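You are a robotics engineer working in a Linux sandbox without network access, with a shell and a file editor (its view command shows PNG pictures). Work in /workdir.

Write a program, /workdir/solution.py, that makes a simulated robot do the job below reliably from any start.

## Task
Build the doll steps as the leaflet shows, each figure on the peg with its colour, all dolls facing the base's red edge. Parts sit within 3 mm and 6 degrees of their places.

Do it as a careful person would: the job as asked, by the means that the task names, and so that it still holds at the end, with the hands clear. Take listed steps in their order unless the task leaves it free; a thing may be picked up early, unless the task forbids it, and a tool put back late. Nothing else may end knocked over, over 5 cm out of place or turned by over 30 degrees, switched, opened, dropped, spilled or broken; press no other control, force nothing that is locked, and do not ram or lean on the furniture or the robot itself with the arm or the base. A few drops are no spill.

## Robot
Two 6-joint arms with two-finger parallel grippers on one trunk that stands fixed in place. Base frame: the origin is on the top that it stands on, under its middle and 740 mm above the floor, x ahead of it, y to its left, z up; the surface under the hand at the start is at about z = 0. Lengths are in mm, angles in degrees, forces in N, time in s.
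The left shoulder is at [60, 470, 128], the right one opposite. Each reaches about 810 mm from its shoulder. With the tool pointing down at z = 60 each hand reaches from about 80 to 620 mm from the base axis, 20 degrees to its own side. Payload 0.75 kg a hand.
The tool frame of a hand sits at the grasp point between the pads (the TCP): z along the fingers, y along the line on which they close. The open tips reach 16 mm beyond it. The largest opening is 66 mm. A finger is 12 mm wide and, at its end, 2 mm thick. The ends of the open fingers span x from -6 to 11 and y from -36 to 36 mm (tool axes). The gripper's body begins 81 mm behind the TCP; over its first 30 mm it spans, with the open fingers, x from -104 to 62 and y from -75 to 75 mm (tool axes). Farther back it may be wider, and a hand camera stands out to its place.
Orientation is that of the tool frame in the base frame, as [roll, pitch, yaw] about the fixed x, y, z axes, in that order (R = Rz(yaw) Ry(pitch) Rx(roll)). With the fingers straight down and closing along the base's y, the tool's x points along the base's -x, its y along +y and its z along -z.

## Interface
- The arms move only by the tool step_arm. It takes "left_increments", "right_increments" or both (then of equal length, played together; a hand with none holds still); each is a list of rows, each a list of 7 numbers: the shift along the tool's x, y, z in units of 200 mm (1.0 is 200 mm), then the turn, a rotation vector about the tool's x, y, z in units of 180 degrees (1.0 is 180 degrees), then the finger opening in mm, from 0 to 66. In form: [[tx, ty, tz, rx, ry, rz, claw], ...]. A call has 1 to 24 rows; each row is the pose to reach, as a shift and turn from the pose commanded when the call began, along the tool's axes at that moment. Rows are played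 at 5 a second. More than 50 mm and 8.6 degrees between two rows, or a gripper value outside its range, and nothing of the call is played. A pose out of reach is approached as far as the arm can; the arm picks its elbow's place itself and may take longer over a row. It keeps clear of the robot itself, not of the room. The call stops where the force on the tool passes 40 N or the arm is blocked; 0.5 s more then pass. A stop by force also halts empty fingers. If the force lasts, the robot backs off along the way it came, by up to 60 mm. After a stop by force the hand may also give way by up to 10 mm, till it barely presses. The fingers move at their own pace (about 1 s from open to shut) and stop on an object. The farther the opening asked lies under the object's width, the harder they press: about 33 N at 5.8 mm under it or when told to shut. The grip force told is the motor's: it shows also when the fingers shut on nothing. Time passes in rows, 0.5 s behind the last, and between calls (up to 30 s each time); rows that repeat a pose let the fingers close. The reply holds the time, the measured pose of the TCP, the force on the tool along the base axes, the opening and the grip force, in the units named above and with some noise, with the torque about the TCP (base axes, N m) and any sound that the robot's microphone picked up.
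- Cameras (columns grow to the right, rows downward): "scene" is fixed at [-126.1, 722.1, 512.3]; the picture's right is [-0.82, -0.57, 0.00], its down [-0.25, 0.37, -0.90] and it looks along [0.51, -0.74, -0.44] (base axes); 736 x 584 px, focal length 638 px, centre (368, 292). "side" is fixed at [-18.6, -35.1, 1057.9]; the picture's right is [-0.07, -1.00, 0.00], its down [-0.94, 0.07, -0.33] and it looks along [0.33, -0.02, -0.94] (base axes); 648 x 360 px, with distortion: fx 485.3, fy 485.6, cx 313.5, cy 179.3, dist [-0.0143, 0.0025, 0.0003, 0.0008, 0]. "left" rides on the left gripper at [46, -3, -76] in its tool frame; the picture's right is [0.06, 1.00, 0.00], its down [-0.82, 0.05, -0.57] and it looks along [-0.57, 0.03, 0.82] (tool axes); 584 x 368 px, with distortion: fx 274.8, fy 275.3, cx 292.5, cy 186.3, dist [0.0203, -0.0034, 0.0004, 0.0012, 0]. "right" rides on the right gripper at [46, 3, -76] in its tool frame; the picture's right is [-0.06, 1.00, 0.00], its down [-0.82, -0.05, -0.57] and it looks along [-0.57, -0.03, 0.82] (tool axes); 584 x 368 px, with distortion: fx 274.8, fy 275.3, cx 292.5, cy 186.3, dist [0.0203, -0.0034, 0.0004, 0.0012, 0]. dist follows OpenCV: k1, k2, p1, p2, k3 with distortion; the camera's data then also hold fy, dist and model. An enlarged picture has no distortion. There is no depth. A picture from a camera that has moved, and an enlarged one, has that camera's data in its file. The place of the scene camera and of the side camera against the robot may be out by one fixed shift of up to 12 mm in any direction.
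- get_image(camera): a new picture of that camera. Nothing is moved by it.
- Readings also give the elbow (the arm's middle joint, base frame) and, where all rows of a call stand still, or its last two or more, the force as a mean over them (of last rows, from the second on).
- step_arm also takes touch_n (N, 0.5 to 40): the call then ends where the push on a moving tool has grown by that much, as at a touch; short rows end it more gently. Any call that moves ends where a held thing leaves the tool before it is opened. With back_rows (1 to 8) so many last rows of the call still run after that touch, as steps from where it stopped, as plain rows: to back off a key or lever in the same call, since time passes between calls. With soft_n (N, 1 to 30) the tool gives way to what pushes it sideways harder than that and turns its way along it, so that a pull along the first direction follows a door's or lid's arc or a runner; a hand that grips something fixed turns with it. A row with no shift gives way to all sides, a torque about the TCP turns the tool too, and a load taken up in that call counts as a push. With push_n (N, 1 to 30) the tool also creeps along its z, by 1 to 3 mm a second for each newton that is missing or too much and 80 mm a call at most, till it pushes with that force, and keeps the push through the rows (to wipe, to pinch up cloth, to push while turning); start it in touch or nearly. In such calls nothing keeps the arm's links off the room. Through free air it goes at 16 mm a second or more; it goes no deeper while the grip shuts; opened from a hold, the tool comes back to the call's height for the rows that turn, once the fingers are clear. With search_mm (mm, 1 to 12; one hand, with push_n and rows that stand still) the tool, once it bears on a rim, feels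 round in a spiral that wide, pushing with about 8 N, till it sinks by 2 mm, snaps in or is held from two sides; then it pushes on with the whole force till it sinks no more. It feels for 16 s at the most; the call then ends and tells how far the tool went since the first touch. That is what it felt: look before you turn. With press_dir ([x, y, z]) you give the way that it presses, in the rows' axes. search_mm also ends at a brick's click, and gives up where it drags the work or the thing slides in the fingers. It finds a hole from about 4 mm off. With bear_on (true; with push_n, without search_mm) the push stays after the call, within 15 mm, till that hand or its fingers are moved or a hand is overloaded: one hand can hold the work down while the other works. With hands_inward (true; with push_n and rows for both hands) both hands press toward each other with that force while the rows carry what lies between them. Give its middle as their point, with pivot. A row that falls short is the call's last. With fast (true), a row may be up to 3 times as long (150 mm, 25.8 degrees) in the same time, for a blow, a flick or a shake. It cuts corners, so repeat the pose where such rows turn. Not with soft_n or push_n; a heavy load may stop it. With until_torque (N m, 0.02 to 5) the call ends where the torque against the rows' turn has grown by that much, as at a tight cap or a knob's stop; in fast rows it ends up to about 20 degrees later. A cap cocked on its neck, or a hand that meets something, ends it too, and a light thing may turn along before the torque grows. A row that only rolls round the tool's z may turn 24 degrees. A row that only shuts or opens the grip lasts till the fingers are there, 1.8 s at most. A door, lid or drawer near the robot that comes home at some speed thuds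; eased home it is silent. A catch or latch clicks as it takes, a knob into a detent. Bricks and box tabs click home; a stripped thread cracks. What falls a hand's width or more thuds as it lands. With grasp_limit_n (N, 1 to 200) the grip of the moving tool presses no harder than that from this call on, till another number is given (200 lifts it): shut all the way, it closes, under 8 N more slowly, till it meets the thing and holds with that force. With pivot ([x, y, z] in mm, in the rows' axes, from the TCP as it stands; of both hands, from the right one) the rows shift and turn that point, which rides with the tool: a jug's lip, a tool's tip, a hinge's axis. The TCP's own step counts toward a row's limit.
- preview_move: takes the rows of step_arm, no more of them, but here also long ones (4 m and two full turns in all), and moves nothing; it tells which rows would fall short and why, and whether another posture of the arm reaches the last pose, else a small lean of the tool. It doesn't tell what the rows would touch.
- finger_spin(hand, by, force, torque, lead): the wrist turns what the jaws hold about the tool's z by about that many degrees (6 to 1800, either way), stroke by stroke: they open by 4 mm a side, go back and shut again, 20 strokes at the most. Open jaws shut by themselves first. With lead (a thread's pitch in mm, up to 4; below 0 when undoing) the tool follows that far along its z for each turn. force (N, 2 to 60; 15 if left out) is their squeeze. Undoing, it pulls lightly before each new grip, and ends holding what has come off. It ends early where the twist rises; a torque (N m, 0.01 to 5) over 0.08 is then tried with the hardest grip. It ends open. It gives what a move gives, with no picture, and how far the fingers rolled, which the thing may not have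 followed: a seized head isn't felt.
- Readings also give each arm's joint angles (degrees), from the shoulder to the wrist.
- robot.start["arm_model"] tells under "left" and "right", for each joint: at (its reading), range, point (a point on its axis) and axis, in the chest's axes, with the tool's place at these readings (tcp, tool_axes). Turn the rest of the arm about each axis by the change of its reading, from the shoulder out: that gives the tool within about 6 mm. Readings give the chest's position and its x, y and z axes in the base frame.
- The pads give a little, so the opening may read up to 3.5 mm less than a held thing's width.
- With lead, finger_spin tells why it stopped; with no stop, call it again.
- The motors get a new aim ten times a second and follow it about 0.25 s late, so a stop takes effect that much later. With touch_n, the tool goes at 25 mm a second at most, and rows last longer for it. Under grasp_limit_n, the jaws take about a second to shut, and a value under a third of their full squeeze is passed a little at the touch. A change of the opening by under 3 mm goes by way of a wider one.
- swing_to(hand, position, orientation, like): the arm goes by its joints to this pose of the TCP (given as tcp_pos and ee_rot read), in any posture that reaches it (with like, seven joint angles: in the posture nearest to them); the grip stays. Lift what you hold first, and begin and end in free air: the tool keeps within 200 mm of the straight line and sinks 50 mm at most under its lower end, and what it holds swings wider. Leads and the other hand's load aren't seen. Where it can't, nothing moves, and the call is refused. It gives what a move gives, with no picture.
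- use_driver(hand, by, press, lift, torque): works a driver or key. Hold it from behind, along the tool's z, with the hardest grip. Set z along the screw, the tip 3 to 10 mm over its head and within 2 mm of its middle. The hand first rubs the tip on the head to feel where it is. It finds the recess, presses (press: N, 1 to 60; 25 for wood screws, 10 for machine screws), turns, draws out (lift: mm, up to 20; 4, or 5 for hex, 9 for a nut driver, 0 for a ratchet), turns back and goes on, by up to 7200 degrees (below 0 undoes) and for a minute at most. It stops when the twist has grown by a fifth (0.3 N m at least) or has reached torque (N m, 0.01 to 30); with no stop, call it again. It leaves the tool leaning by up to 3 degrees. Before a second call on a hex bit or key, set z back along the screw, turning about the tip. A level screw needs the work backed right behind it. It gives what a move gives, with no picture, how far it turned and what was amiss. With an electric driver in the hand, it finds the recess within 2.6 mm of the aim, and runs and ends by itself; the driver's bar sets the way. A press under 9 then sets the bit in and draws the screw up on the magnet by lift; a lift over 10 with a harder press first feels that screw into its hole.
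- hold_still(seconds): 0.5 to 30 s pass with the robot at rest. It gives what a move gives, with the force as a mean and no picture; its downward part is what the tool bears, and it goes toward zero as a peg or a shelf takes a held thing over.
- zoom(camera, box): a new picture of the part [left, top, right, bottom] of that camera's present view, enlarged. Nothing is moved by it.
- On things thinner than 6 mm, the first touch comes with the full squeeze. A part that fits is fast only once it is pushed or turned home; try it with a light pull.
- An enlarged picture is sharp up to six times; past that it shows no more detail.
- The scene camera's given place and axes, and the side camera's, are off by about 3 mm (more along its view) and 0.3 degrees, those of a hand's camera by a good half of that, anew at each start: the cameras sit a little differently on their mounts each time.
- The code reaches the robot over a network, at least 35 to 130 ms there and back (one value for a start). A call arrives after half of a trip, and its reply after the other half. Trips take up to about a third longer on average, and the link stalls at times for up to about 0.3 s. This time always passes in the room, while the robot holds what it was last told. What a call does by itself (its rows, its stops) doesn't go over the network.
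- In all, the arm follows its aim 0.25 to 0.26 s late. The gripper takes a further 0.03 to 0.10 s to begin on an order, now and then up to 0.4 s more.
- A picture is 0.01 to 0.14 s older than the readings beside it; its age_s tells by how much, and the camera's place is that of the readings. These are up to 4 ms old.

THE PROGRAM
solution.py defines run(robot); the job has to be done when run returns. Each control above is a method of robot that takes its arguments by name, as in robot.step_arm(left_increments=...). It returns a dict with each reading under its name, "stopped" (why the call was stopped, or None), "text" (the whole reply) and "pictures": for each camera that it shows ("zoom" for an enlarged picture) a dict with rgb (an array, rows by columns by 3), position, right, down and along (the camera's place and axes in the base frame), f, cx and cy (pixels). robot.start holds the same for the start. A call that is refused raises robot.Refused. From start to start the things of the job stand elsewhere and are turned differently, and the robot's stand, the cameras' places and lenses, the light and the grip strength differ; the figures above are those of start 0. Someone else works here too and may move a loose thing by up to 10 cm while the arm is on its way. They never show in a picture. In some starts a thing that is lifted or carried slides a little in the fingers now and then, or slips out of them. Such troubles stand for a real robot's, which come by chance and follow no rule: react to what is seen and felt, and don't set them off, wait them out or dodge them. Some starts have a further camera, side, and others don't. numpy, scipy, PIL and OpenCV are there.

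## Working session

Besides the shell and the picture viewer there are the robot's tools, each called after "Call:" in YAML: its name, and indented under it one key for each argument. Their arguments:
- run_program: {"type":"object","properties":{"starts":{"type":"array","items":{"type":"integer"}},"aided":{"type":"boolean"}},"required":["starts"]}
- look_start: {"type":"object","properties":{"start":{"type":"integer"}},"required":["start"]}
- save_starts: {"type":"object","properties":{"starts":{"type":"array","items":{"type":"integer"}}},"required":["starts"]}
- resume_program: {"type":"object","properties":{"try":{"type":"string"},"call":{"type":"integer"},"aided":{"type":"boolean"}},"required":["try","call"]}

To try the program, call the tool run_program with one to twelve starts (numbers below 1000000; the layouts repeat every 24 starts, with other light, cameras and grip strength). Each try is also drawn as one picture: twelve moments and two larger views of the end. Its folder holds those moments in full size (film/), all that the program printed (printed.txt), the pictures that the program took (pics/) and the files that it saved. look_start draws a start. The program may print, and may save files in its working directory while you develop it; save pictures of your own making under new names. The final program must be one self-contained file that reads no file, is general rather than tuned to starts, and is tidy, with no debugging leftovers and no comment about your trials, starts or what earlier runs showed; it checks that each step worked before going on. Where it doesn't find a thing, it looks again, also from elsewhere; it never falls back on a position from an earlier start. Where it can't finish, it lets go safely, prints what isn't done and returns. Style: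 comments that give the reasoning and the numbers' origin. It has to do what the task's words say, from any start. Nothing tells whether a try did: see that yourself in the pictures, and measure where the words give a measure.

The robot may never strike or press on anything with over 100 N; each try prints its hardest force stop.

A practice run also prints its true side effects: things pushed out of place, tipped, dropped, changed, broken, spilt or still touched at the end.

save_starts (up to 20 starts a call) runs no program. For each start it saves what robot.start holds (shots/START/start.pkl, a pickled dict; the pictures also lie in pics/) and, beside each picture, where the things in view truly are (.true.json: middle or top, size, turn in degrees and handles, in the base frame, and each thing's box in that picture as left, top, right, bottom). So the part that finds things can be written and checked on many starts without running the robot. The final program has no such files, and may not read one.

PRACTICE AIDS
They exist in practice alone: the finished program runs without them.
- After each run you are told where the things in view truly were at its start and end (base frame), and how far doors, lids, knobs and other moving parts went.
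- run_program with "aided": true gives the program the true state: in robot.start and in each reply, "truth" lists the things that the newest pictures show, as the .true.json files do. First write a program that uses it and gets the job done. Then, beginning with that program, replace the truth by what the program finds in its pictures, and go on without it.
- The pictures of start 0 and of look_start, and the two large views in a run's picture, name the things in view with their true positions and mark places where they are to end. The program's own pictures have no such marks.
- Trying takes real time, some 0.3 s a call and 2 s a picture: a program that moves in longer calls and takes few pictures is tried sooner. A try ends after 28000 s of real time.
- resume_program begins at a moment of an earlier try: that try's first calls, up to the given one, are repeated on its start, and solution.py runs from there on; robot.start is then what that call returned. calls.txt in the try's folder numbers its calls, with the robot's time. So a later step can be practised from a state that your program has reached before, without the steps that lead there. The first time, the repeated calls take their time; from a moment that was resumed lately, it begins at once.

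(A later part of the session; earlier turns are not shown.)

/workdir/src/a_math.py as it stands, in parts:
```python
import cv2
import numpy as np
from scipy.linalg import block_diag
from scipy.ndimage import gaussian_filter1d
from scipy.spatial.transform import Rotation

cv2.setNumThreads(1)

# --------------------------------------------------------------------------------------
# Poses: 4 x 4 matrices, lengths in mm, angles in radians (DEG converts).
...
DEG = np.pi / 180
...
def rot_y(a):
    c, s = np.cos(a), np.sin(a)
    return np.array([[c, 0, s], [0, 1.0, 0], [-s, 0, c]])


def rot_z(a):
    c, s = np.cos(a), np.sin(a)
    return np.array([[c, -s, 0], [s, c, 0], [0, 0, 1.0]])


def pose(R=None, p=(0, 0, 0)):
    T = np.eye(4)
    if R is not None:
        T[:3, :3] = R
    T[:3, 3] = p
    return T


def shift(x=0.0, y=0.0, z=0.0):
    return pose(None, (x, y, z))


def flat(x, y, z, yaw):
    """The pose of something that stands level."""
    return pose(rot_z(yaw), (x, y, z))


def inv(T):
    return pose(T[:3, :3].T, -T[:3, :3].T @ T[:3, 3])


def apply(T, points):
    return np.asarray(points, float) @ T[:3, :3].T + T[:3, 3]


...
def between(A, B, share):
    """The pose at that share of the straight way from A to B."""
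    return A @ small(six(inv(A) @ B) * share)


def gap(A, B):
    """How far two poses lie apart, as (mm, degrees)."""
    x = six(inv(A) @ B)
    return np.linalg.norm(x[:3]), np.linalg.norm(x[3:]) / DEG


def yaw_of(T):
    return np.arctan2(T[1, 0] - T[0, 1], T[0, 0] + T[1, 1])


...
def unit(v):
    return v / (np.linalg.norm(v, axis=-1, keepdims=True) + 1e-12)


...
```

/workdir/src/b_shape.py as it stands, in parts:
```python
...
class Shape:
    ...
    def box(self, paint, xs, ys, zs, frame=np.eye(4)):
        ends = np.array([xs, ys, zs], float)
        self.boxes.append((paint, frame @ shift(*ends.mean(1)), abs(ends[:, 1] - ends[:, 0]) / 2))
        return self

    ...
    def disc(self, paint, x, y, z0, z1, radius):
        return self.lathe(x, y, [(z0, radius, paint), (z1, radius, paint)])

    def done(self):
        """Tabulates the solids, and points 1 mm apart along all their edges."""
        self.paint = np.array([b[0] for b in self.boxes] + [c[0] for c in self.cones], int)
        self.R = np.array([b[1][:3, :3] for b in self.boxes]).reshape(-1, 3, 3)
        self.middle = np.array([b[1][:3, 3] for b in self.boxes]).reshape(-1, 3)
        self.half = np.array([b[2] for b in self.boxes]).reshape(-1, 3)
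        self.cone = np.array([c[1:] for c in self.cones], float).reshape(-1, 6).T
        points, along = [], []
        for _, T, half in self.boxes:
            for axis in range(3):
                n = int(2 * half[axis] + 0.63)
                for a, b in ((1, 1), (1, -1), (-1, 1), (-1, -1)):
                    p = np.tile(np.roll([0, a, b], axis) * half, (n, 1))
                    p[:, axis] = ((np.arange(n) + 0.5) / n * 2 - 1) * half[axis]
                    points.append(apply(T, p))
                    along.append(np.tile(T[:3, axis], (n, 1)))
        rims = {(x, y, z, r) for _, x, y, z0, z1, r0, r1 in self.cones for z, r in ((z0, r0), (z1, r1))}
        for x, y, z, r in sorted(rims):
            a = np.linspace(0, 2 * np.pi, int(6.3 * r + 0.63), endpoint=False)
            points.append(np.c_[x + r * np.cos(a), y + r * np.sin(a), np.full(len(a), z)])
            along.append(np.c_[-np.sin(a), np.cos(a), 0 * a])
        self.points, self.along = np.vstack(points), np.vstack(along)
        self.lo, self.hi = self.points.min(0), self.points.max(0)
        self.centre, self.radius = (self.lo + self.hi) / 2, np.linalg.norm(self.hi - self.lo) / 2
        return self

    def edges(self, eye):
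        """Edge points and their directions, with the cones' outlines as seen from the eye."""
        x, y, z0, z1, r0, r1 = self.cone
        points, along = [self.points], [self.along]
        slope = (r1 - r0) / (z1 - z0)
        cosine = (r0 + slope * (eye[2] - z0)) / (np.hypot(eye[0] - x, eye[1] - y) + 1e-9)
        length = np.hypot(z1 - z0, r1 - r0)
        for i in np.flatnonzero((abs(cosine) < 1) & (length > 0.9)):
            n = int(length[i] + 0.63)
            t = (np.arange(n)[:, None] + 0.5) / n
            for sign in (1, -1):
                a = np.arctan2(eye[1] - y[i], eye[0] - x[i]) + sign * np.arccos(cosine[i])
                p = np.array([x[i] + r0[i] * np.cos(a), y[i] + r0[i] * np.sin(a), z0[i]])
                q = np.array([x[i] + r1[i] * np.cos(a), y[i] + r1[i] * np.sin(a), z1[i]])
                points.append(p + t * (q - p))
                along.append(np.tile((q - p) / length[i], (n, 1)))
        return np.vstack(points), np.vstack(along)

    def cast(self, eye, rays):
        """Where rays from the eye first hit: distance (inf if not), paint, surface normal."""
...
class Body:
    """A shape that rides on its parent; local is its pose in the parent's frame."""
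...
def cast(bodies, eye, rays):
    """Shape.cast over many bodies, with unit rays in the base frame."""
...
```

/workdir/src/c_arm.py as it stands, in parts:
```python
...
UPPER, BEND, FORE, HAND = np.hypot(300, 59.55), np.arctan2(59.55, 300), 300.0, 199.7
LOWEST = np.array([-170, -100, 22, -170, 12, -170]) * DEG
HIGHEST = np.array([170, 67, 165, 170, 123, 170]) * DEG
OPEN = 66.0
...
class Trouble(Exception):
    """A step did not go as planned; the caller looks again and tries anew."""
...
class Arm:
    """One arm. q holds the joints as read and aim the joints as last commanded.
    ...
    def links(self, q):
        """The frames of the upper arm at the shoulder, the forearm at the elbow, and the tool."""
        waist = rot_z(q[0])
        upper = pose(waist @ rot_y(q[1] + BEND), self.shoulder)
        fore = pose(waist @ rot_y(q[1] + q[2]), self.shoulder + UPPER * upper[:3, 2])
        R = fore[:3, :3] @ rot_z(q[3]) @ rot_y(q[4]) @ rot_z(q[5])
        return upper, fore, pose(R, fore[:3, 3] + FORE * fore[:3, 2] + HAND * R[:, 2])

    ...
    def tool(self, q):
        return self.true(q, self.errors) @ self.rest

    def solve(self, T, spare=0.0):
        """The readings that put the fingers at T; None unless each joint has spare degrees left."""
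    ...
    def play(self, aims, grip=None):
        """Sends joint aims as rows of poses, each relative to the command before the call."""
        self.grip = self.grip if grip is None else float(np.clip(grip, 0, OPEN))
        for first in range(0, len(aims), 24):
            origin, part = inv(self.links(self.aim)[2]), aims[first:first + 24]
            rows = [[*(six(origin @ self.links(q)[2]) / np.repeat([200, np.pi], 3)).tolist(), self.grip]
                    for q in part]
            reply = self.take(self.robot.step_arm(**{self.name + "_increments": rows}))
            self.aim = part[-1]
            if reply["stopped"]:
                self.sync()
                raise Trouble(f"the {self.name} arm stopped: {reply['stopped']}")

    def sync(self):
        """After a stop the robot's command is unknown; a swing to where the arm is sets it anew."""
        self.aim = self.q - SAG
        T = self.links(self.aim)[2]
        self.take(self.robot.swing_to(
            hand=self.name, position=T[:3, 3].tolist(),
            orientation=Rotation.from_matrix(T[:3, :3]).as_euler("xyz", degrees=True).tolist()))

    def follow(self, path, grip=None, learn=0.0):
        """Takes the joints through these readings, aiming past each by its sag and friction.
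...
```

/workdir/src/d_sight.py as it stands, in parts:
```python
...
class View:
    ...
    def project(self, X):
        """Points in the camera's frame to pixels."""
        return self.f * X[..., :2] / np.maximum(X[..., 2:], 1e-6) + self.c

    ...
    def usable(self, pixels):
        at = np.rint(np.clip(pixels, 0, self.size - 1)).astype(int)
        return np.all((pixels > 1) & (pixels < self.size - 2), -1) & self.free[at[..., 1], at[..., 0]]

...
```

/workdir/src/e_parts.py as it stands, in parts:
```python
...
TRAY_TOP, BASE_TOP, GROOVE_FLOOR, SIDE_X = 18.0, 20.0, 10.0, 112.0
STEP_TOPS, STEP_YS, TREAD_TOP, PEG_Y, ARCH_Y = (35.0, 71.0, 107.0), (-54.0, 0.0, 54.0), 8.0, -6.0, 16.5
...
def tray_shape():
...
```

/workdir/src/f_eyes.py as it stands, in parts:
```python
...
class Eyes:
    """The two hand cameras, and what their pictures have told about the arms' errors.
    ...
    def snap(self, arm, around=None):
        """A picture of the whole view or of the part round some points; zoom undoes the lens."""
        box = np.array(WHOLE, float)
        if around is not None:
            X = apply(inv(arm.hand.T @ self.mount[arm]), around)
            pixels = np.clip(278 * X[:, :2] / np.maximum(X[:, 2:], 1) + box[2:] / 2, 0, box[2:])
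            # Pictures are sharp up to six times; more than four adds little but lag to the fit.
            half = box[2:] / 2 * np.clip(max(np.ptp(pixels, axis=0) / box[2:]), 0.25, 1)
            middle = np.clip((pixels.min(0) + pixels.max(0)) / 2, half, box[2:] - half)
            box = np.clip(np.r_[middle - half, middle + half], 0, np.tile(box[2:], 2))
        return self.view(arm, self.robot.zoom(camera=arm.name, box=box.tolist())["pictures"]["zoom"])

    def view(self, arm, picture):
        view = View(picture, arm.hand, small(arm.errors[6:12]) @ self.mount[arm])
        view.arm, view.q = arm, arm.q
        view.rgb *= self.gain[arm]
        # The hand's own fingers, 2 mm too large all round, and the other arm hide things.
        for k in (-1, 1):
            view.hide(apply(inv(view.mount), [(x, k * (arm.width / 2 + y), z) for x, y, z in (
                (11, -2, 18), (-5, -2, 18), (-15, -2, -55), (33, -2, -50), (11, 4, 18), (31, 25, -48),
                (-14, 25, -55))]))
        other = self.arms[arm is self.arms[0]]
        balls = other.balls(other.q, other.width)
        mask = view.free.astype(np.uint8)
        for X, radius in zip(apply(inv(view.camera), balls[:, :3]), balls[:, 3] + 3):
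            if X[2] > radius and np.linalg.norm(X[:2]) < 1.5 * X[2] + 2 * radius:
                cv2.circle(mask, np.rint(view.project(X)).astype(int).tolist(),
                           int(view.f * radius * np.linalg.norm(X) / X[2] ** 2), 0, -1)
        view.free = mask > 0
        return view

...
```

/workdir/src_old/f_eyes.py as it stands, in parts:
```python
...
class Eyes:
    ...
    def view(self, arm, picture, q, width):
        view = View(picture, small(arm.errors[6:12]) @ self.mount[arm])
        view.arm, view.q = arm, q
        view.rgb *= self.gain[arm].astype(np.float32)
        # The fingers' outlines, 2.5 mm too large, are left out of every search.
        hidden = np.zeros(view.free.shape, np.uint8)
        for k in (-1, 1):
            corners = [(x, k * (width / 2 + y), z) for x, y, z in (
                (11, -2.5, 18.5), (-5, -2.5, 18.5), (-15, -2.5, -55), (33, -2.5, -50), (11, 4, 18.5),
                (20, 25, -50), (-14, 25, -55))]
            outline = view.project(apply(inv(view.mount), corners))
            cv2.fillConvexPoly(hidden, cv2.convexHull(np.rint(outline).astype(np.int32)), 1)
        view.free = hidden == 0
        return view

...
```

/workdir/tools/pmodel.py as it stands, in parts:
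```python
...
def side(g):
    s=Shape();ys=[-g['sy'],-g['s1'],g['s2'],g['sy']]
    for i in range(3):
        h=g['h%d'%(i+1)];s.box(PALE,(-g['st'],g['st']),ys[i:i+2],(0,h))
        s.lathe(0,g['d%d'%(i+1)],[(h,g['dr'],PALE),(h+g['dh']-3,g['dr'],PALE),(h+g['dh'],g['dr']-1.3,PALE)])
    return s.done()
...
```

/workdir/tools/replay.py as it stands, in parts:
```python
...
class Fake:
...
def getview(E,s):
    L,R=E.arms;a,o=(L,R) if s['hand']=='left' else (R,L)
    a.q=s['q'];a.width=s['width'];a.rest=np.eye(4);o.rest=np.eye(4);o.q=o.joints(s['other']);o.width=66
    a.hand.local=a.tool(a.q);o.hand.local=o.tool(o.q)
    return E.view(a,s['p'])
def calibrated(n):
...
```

View /workdir/view/a.png

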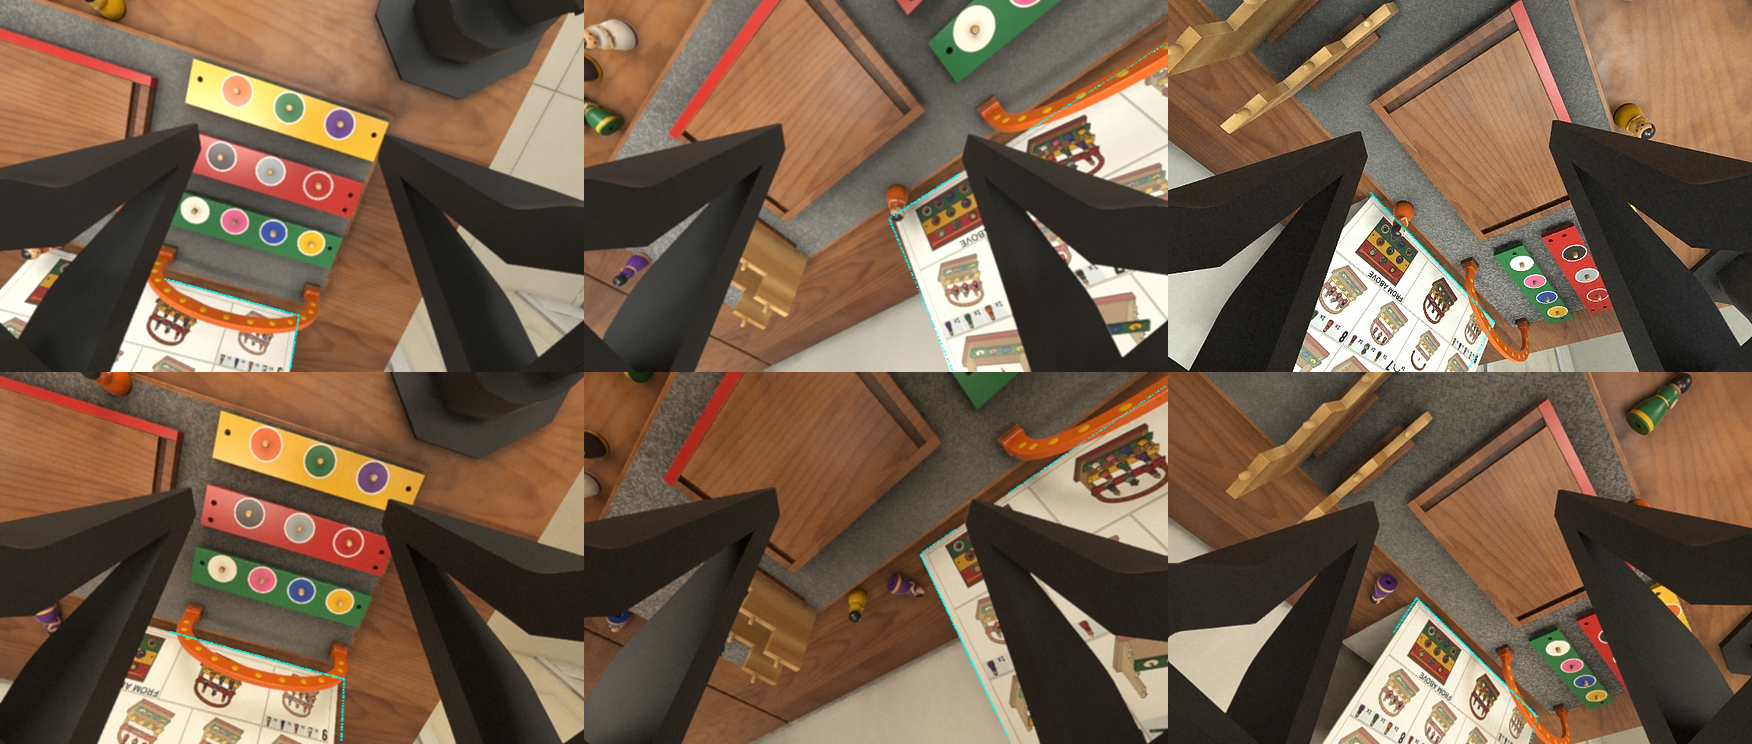

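```bash
cd /workdir; python3 - <<'E'
s=open('src/b_shape.py').read()
s=s.replace('''        self.centre, self.radius = (self.lo + self.hi) / 2, np.linalg.norm(self.hi - self.lo) / 2
        return self
''','''        self.centre, self.radius = (self.lo + self.hi) / 2, np.linalg.norm(self.hi - self.lo) / 2
        return self

    @cached_property
    def skin(self):
        """Random points on the surface, with their paints and normals, as seen from all round."""
        rng, found = np.random.default_rng(0), []
        for eye in self.centre + 2000 * unit(rng.normal(size=(40, 3))):
            rays = unit(rng.uniform(self.lo, self.hi, (150, 3)) - eye)
            t, paint, normal = self.cast(eye, rays)
            found.append(np.c_[eye + t[:, None] * rays, paint, normal][np.isfinite(t)])
        found = rng.permutation(np.vstack(found))
        return found[:, :3], found[:, 3].astype(int), found[:, 4:]

    @cached_property
    def balls(self):
        """The surface as small balls (x, y, z, radius), close enough that no doll fits between."""
        points = np.vstack([self.points, self.skin[0]])
        points = points[np.unique(np.floor(points / (11 if self.radius < 50 else 17)), axis=0, return_index=True)[1]]
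        return np.c_[points, np.zeros(len(points))]
''')
open('src/b_shape.py','w').write(s)
s=open('src/a_math.py').read()
s=s.replace('import cv2\n','from functools import cached_property\nfrom itertools import product\n\nimport cv2\n',1)
open('src/a_math.py','w').write(s)
s=open('src/e_parts.py').read()
s+='''

def leaflet_shape():
    return Shape().box(WHITE, (-215, 215), (0, 1), (0, 305)).done()


def room_shape():
    """The table, the wall behind it, the camera pole and the arms' own feet, in the base frame."""
    s = Shape().box(WOOD, (-100, 900), (-900, 900), (-40, 0)).box(WHITE, (715, 900), (-900, 900), (0, 1000))
    s.disc(BLACK, 0, 0, 0, 1000, 55)
    for y in (-470, 470):
        s.disc(BLACK, 60, y, 0, 16, 105).disc(BLACK, 60, y, 16, 170, 58)
    return s.done()
'''
open('src/e_parts.py','w').write(s)
s=open('src/c_arm.py').read()
s=s.replace('''        self.grip = self.grip if grip is None else float(np.clip(grip, 0, OPEN))
        for first in range(0, len(aims), 24):
            origin, part = inv(self.links(self.aim)[2]), aims[first:first + 24]
''','''        self.grip = self.grip if grip is None else float(np.clip(grip, 0, OPEN))
        steps = []
        for a, b in zip([self.aim, *aims], aims):
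            # A row may move 50 mm and turn 8.6 degrees.
            mm, degrees = gap(self.links(a)[2], self.links(b)[2])
            steps += list(np.linspace(a, b, int(max(mm / 46, degrees / 8)) + 2)[1:])
        for first in range(0, len(steps), 24):
            origin, part = inv(self.links(self.aim)[2]), steps[first:first + 24]
''')
open('src/c_arm.py','w').write(s)
E
cat > src/g_bench.py <<'E'
from f_eyes import *


def down(p, heading=0.0, tilt=0.0):
    """A tool pose with the fingers tilted from straight down toward the heading (degrees).

    The camera is then on the near side, beneath the hand, and looks the same way.
    """
    return pose(rot_z(heading * DEG) @ rot_y(np.pi - tilt * DEG), p)


class Bench:
    """What stands where, and the moves that keep clear of it."""

    def __init__(self, robot):
        self.arms = self.left, self.right = Arm(robot, "left"), Arm(robot, "right")
        self.room, self.tray = Body("room", room_shape(), np.eye(4)), Body("tray", tray_shape(), np.eye(4))
        self.eyes = Eyes(robot, self.arms, self.tray)
        self.things = []
        self.rng = np.random.default_rng(0)

    def other(self, arm):
        return self.arms[arm is self.left]

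    def balls(self, arm, q, width, loaded=True):
        balls = arm.balls(q, width)
        if loaded and arm.held:
            load = arm.held.shape.balls
            balls = np.vstack([balls, np.c_[apply(arm.tool(q) @ arm.held.local, load[:, :3]), load[:, 3]]])
        return balls

    def room_for(self, balls, ignore=()):
        """Each ball's distance from the nearest thing that stands about, up to 40 mm."""
        points, radius = balls[..., :3].reshape(-1, 3), balls[..., 3].ravel()
        least = np.full(len(points), 40.0)
        for body in [self.room, *self.things]:
            if body not in ignore and not any(body is a.held for a in self.arms):
                p = apply(inv(body.T), points)
                beyond = np.maximum(body.shape.lo - p, p - body.shape.hi).max(1)
                i = np.flatnonzero(beyond - radius < least)
                if len(i):
                    least[i] = np.minimum(least[i], body.shape.distance(p[i]) - radius[i])
        return least.reshape(balls.shape[:-1])

    def clearance(self, arm, path, width, ignore=(), loaded=True, alone=False):
        """For each set of readings, how far the arm and its load keep from everything else."""
        balls = np.array([self.balls(arm, q, width, loaded) for q in path])
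        least = self.room_for(balls, ignore)
        if not alone:
            other = self.other(arm)
            theirs = self.balls(other, other.q, other.width)
            apart = (cdist(balls[..., :3].reshape(-1, 3), theirs[:, :3]) - theirs[:, 3]).min(1)
            # Both arms are a little off their readings, and the robot has a guard of its own.
            least = np.minimum(least, apart.reshape(least.shape) - balls[..., 3] - 15)
        return least.min(1)

    def reach(self, arm, poses, width, ignore=(), alone=True):
        """The empty hand's least clearance over these poses; below zero if one is out of reach."""
        path = []
        for T in poses:
            path.append(arm.solve(T, spare=3))
            if path[-1] is None or np.max(abs(path[-1] - path[0])) > 60 * DEG:
                return -100.0
        return self.clearance(arm, path, width, ignore, False, alone).min()

    def route(self, arm, goal, width):
        """Readings to pass on the way to the goal: straight, over the top, or by a random detour."""
        ends = [arm.q, goal]
        at_ends = self.clearance(arm, ends, width)

        def clear(stops, margin):
            path = [stops[0]]
            for a, b in zip(stops, stops[1:]):
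                # 1.2 degrees of a joint move the hand by 12 mm at the most.
                path += list(np.linspace(a, b, int(np.linalg.norm((b - a) * [1, 1, 0.8, 0.4, 0.4, 0.25]) / (1.2 * DEG)) + 2)[1:])
            gone = np.arange(len(path)) * 2.0
            need = np.minimum(margin, np.minimum(at_ends[0] - 2 + gone, at_ends[1] - 2 + gone[::-1]))
            return all(np.all(self.clearance(arm, path[k::4], width) >= need[k::4]) for k in (2, 0, 1, 3) if path[k::4])

        def above(q, height):
            for back in (0, 0.5):
                T = arm.tool(q)
                inward = unit(arm.shoulder - T[:3, 3]) * [1, 1, 0] * back * height
                raised = arm.solve(shift(*inward) @ shift(0, 0, height) @ T)
                if raised is not None and np.max(abs(raised - q)) < 70 * DEG:
                    return raised
            return q

        for margin in (22, 12):
            for heights in ((0, 0), (40, 40), (100, 30), (30, 100), (110, 110), (190, 60), (60, 190), (190, 190)):
                stops = [ends[0], *(above(q, h) for q, h in zip(ends, heights) if h), goal]
                if clear(stops, margin):
                    return stops[1:]
            for _ in range(40):
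                via = (ends[0] + goal) / 2 + self.rng.normal([0, -25, 5, 0, 5, 0], [15, 15, 20, 15, 15, 25]) * DEG
                stops = [ends[0], above(ends[0], self.rng.uniform(20, 150)), np.clip(via, LOWEST, HIGHEST),
                         above(goal, self.rng.uniform(20, 150)), goal]
                if clear(stops, margin):
                    return stops[1:]
        raise Trouble(f"no clear way for the {arm.name} arm")

    def travel(self, arm, T, grip=None):
        """A free move to the tool pose T."""
        arm.rest = np.eye(4)
        goal = arm.solve(T)
        if goal is None:
            raise Trouble(f"out of the {arm.name} arm's reach")
        stops = self.route(arm, goal, arm.width if grip is None else max(arm.width, grip))
        path = []
        for a, b in zip([arm.q, *stops], stops):
            fine = np.linspace(a, b, 13)
            poses = [arm.links(q)[2] for q in fine]
            rows = np.cumsum([0] + [max(np.divide(gap(A, B), (38, 7))) + 1e-9 for A, B in zip(poses, poses[1:])])
            # Short rows at both ends of a leg ease the hand off and in, and keep corners tight.
            n = int(rows[-1] + 2)
            share = np.cumsum(np.minimum(np.minimum(np.arange(n), np.arange(n)[::-1]) + 0.4, 1))
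            path += [a + (b - a) * s for s in np.interp(share / share[-1] * rows[-1], rows, np.linspace(0, 1, 13))]
        arm.follow([*path, goal], grip)
        if np.max(abs(arm.q - goal)) > 3 * DEG:
            arm.sync()
            raise Trouble(f"the {arm.name} arm fell short of its goal")

    def line(self, arm, *goals, step=12.0, grip=None):
        """Straight moves through these tool poses, step mm a row."""
        poses = []
        for A, B in zip([arm.hand.T, *goals], goals):
            n = int(max(np.divide(gap(A, B), (step, step / 4)))) + 1
            poses += [between(A, B, (k + 1) / n) for k in range(n)]
        path = [arm.solve(T) for T in poses]
        if any(q is None for q in path) or np.max(abs(np.diff([arm.q, *path], axis=0))) > 25 * DEG:
            raise Trouble(f"out of the {arm.name} arm's reach")
        arm.follow([*path, path[-1]], grip)

    def stiff(self, arm, q, goal, tip, turning):
        """Readings near q that put the tip (tool frame) where the goal has it, with the wrist still.

        The wrist sticks and slips by half a degree, 2 mm at the fingers, so fine moves are left to
        the three large joints; with turning, the last joint sets the heading.
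        """
        joints = [0, 1, 2, 5][:3 + turning]

        def miss(q):
            T = arm.tool(q)
            return np.r_[apply(T, tip) - apply(goal, tip), yaw_of(T @ inv(goal))][:len(joints)]

        q = q.copy()
        for _ in range(2):
            now = miss(q)
            J = np.array([miss(q + 1e-5 * np.eye(6)[j]) - now for j in joints]).T / 1e-5
            q[joints] -= np.linalg.solve(J, now)
        return q

    def settle(self, arm, goal, tip, turning, tolerance, away):
        """Brings the tip to its place under the goal, always from above and from the same side.

        Friction then holds each joint back by the same amount each time, and that is learnt.
        away is a level direction in which there is room to back off.
        """
        for _ in range(6):
            q = self.stiff(arm, arm.q, goal, tip, turning)
            back = self.stiff(arm, q, shift(0, 0, 4) @ goal, tip, turning) - q
            back[0] = (self.stiff(arm, q, shift(*away) @ goal, tip, turning) - q)[0]
            back[5] = 1e-9
            least = np.array([0.2, 0.3, 0.25, 0, 0, 0.7 * turning]) * DEG
            back = np.sign(back) * np.maximum(abs(back) * [0, 1, 1, 0, 0, 0], least)
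            arm.follow([q + s * back for s in (1, 1, 0.5, 0, 0)], learn=1.0)
            off = apply(arm.hand.T, tip) - apply(goal, tip)
            twist = turning * SIDE_X * yaw_of(arm.hand.T @ inv(goal))
            TRACE("settle", off, round(twist, 2), arm.lag[:, [0, 1, 2, 5]].ravel() / DEG)
            if np.hypot(*off[:2]) + abs(twist) < tolerance and abs(off[2]) < 1:
                break

    def viewpoint(self, arm, points, distances, tilts, prefer=None, ignore=()):
        """The nearest tool pose from which the open hand's camera sees the most of these points.

        The fingers fill much of the picture, so the points are aimed at the band above the tips.
        """
        view = self.eyes.view(arm, {"rgb": np.zeros((372, 584, 3)), "f": 300.0, "cx": 292, "cy": 186}, OPEN, False)
        other = self.other(arm)
        theirs = other.balls(other.q, other.width)
        middle, options = points.mean(0), []
        for heading, tilt, distance in product(range(-180, 180, 15), tilts, distances):
            T = down(middle, heading, tilt) @ shift(*(distance * np.array([0.2, 0, -0.98]) - view.mount[:3, 3]))
            q = arm.solve(T, spare=4)
            if q is not None:
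                cost = distance / 100 + np.max(abs(q - arm.q)) * 0.4 + (prefer(heading, tilt) if prefer else 0)
                camera = T @ view.mount
                seen = view.usable(view.project(apply(inv(camera), points)))
                options.append((cost + 8 * (1 - seen.mean()), seen, q, T))
        best = (np.inf, None)
        for cost, seen, q, T in sorted(options, key=lambda o: o[0]):
            if cost >= best[0]:
                break
            if self.clearance(arm, [q], OPEN)[0] < 18:
                continue
            eye = (T @ view.mount)[:3, 3]
            rays, far = unit(points - eye), np.linalg.norm(points - eye, axis=1)
            hidden = cast([b for b in self.things if b not in ignore], eye, rays)[0] < far - 8
            along = np.clip((theirs[:, :3] - eye) @ rays.T, 0, far)
            passing = np.linalg.norm(eye + along[..., None] * rays - theirs[:, None, :3], axis=2)
            hidden |= np.any(passing < theirs[:, 3:] + 4, axis=0)
            best = min(best, (cost + 8 * np.mean(seen & hidden), T), key=lambda o: o[0])
        if best[1] is None:
            raise Trouble(f"no place for the {arm.name} arm to look from")
        return best[1]
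E
python3 - <<'E'
s=open('/workdir/src/a_math.py').read()
s=s.replace('from scipy.spatial.transform','from scipy.spatial.distance import cdist\nfrom scipy.spatial.transform')
s=s.replace('cv2.setNumThreads(1)\n','cv2.setNumThreads(1)\nimport sys; TRACE = lambda *a: sys.modules["dev"].trace(*a) if "dev" in sys.modules else None\n')
open('/workdir/src/a_math.py','w').write(s)
s=open('/workdir/src/f_eyes.py').read()
s=s.replace('''        return self.view(arm, self.robot.zoom(camera=arm.name, box=box.tolist())["pictures"]["zoom"])

    def view(self, arm, picture):''','''        return self.view(arm, self.robot.zoom(camera=arm.name, box=box.tolist())["pictures"]["zoom"], arm.width)

    def view(self, arm, picture, width, mind_other=True):''')
s=s.replace("k * (arm.width / 2 + y)","k * (width / 2 + y)")
s=s.replace("if X[2] > radius and np.linalg","if mind_other and X[2] > radius and np.linalg")
open('/workdir/src/f_eyes.py','w').write(s)
s=open('/workdir/tools/replay.py').read()
s=s.replace("E.view(a,s['p'])","E.view(a,s['p'],a.width)")
open('/workdir/tools/replay.py','w').write(s)
E
cat > tools/feas.py <<'E'
"which base poses make every insertion reachable"
from util import *
from g_bench import *
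from replay import Fake
W=Bench(Fake(pickle.load(open('/workdir/shots/0/start.pkl','rb'))))
def spare(arm,T):
    q=arm.solve(T)
    if q is None: return -1
    w=T[:3,3]-HAND*T[:3,2]-arm.shoulder
    return 605-np.linalg.norm(w)
for cx,cy in((341,-17),(345,-55),(345,55),(345,20),(320,0),(300,0)):
  for yaw in(-70,-55,-45,-30,-15,0):
    B=flat(cx,cy,18,yaw*DEG);o=[]
    for k in(-1,1): o.append(max(spare(W.right,B@down((k*112,15,10+55+35),90,t)) for t in(0,)))
    for k in(-1,1): o.append(max(spare(W.right,B@down((k*112,15,10+55+35),90,t)) for t in(20,)))
    for i in range(3): o.append(max(spare(W.left,B@down((0,STEP_YS[i],10+STEP_TOPS[i]+11+40),h,0)) for h in(0,180)))
    o.append(max(spare(W.left,B@down((0,70.5,125+98+25),h,0)) for h in(0,180)))
    o.append(max(spare(W.left,B@down((0,70.5,125+98+25),h,25)) for h in(0,)))
    o.append(max(spare(W.right,B@down((0,70.5,125+98+25),h,0)) for h in(0,180)))
    o.append(min(spare(W.right,B@down((x,STEP_YS[i]-6,18+STEP_TOPS[i]+50+35),90,30)) for i in range(3) for x in(-84,84)))
    print(cx,cy,yaw,'sides',np.int32(o[:2]),'tilted',np.int32(o[2:4]),'treads',np.int32(o[4:7]),'arch L,Ltilt,R',np.int32(o[7:10]),'dolls',int(o[10]))
E
cd tools; python3 feas.py
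```

```text
341 -17 -70 sides [-1 83] tilted [  4 143] treads [19 -1 -1] arch L,Ltilt,R [-1 13 -1] dolls -1
341 -17 -55 sides [-1 56] tilted [ 34 123] treads [ 5 -1 -1] arch L,Ltilt,R [-1 31 -1] dolls 10
341 -17 -45 sides [-1 38] tilted [ 54 106] treads [-1 -1 -1] arch L,Ltilt,R [-1 41 -1] dolls 26
341 -17 -30 sides [17 11] tilted [84 77] treads [-1 -1  9] arch L,Ltilt,R [-1 49 -1] dolls 42
341 -17 -15 sides [44 -1] tilted [112  47] treads [-1 -1 19] arch L,Ltilt,R [-1 51 -1] dolls 20
341 -17 0 sides [72 -1] tilted [136  16] treads [-1 -1 28] arch L,Ltilt,R [-1 44 -1] dolls -1
345 -55 -70 sides [ -1 106] tilted [ 37 167] treads [-1 -1 -1] arch L,Ltilt,R [-1 -1 -1] dolls 18
345 -55 -55 sides [ 8 78] tilted [ 66 146] treads [-1 -1 -1] arch L,Ltilt,R [-1  4 -1] dolls 40
345 -55 -45 sides [23 60] tilted [ 87 128] treads [-1 -1 -1] arch L,Ltilt,R [-1 13 -1] dolls 55
345 -55 -30 sides [49 33] tilted [117  99] treads [-1 -1 -1] arch L,Ltilt,R [-1 21 -1] dolls 64
345 -55 -15 sides [76  9] tilted [144  68] treads [-1 -1 -1] arch L,Ltilt,R [-1 21 -1] dolls 42
345 -55 0 sides [104  -1] tilted [166  39] treads [-1 -1 -1] arch L,Ltilt,R [-1 14 -1] dolls 19
345 55 -70 sides [-1 30] tilted [-1 87] treads [78 54 25] arch L,Ltilt,R [-1 54 -1] dolls -1
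345 55 -55 sides [-1  3] tilted [-1 69] treads [65 54 37] arch L,Ltilt,R [-1 74 -1] dolls -1
345 55 -45 sides [-1 -1] tilted [-1 52] treads [56 54 45] arch L,Ltilt,R [ 5 84 -1] dolls -1
345 55 -30 sides [-1 -1] tilted [18 24] treads [44 54 57] arch L,Ltilt,R [20 95 -1] dolls -1
345 55 -15 sides [-1 -1] tilted [47 -1] treads [33 54 68] arch L,Ltilt,R [33 98 -1] dolls -1
345 55 0 sides [ 7 -1] tilted [72 -1] treads [25 54 77] arch L,Ltilt,R [44 94 -1] dolls -1
345 20 -70 sides [-1 55] tilted [ -1 114] treads [49 28 -1] arch L,Ltilt,R [-1 34 -1] dolls -1
345 20 -55 sides [-1 28] tilted [-1 94] treads [35 28 13] arch L,Ltilt,R [-1 53 -1] dolls -1
345 20 -45 sides [-1  9] tilted [19 78] treads [27 28 21] arch L,Ltilt,R [-1 63 -1] dolls -1
345 20 -30 sides [-1 -1] tilted [50 49] treads [15 28 33] arch L,Ltilt,R [-1 72 -1] dolls 15
345 20 -15 sides [10 -1] tilted [78 19] treads [ 4 28 44] arch L,Ltilt,R [11 75 -1] dolls -1
345 20 0 sides [38 -1] tilted [102  -1] treads [-1 28 53] arch L,Ltilt,R [22 70 -1] dolls -1
320 0 -70 sides [-1 85] tilted [ -1 143] treads [42 23 -1] arch L,Ltilt,R [-1 35 -1] dolls -1
320 0 -55 sides [-1 58] tilted [ 24 124] treads [28 23 11] arch L,Ltilt,R [-1 53 -1] dolls 3
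320 0 -45 sides [-1 39] tilted [ 44 107] treads [20 23 20] arch L,Ltilt,R [-1 62 -1] dolls 18
320 0 -30 sides [ 8 12] tilted [75 79] treads [ 8 23 32] arch L,Ltilt,R [-1 70 -1] dolls 40
320 0 -15 sides [35 -1] tilted [104  49] treads [-1 23 42] arch L,Ltilt,R [10 71 -1] dolls 21
320 0 0 sides [63 -1] tilted [128  18] treads [-1 23 50] arch L,Ltilt,R [20 64 -1] dolls -1
300 0 -70 sides [-1 96] tilted [ -1 153] treads [49 32  9] arch L,Ltilt,R [-1 45 -1] dolls -1
300 0 -55 sides [-1 70] tilted [ 29 135] treads [35 32 21] arch L,Ltilt,R [-1 62 -1] dolls 8
300 0 -45 sides [-1 51] tilted [ 49 119] treads [27 32 30] arch L,Ltilt,R [-1 71 -1] dolls 23
300 0 -30 sides [14 24] tilted [80 91] treads [16 32 42] arch L,Ltilt,R [ 7 78 -1] dolls 45
300 0 -15 sides [41 -1] tilted [109  61] treads [ 6 32 52] arch L,Ltilt,R [19 78 -1] dolls 32
300 0 0 sides [68 -1] tilted [134  31] treads [-1 32 59] arch L,Ltilt,R [29 70 -1] dolls 9
```

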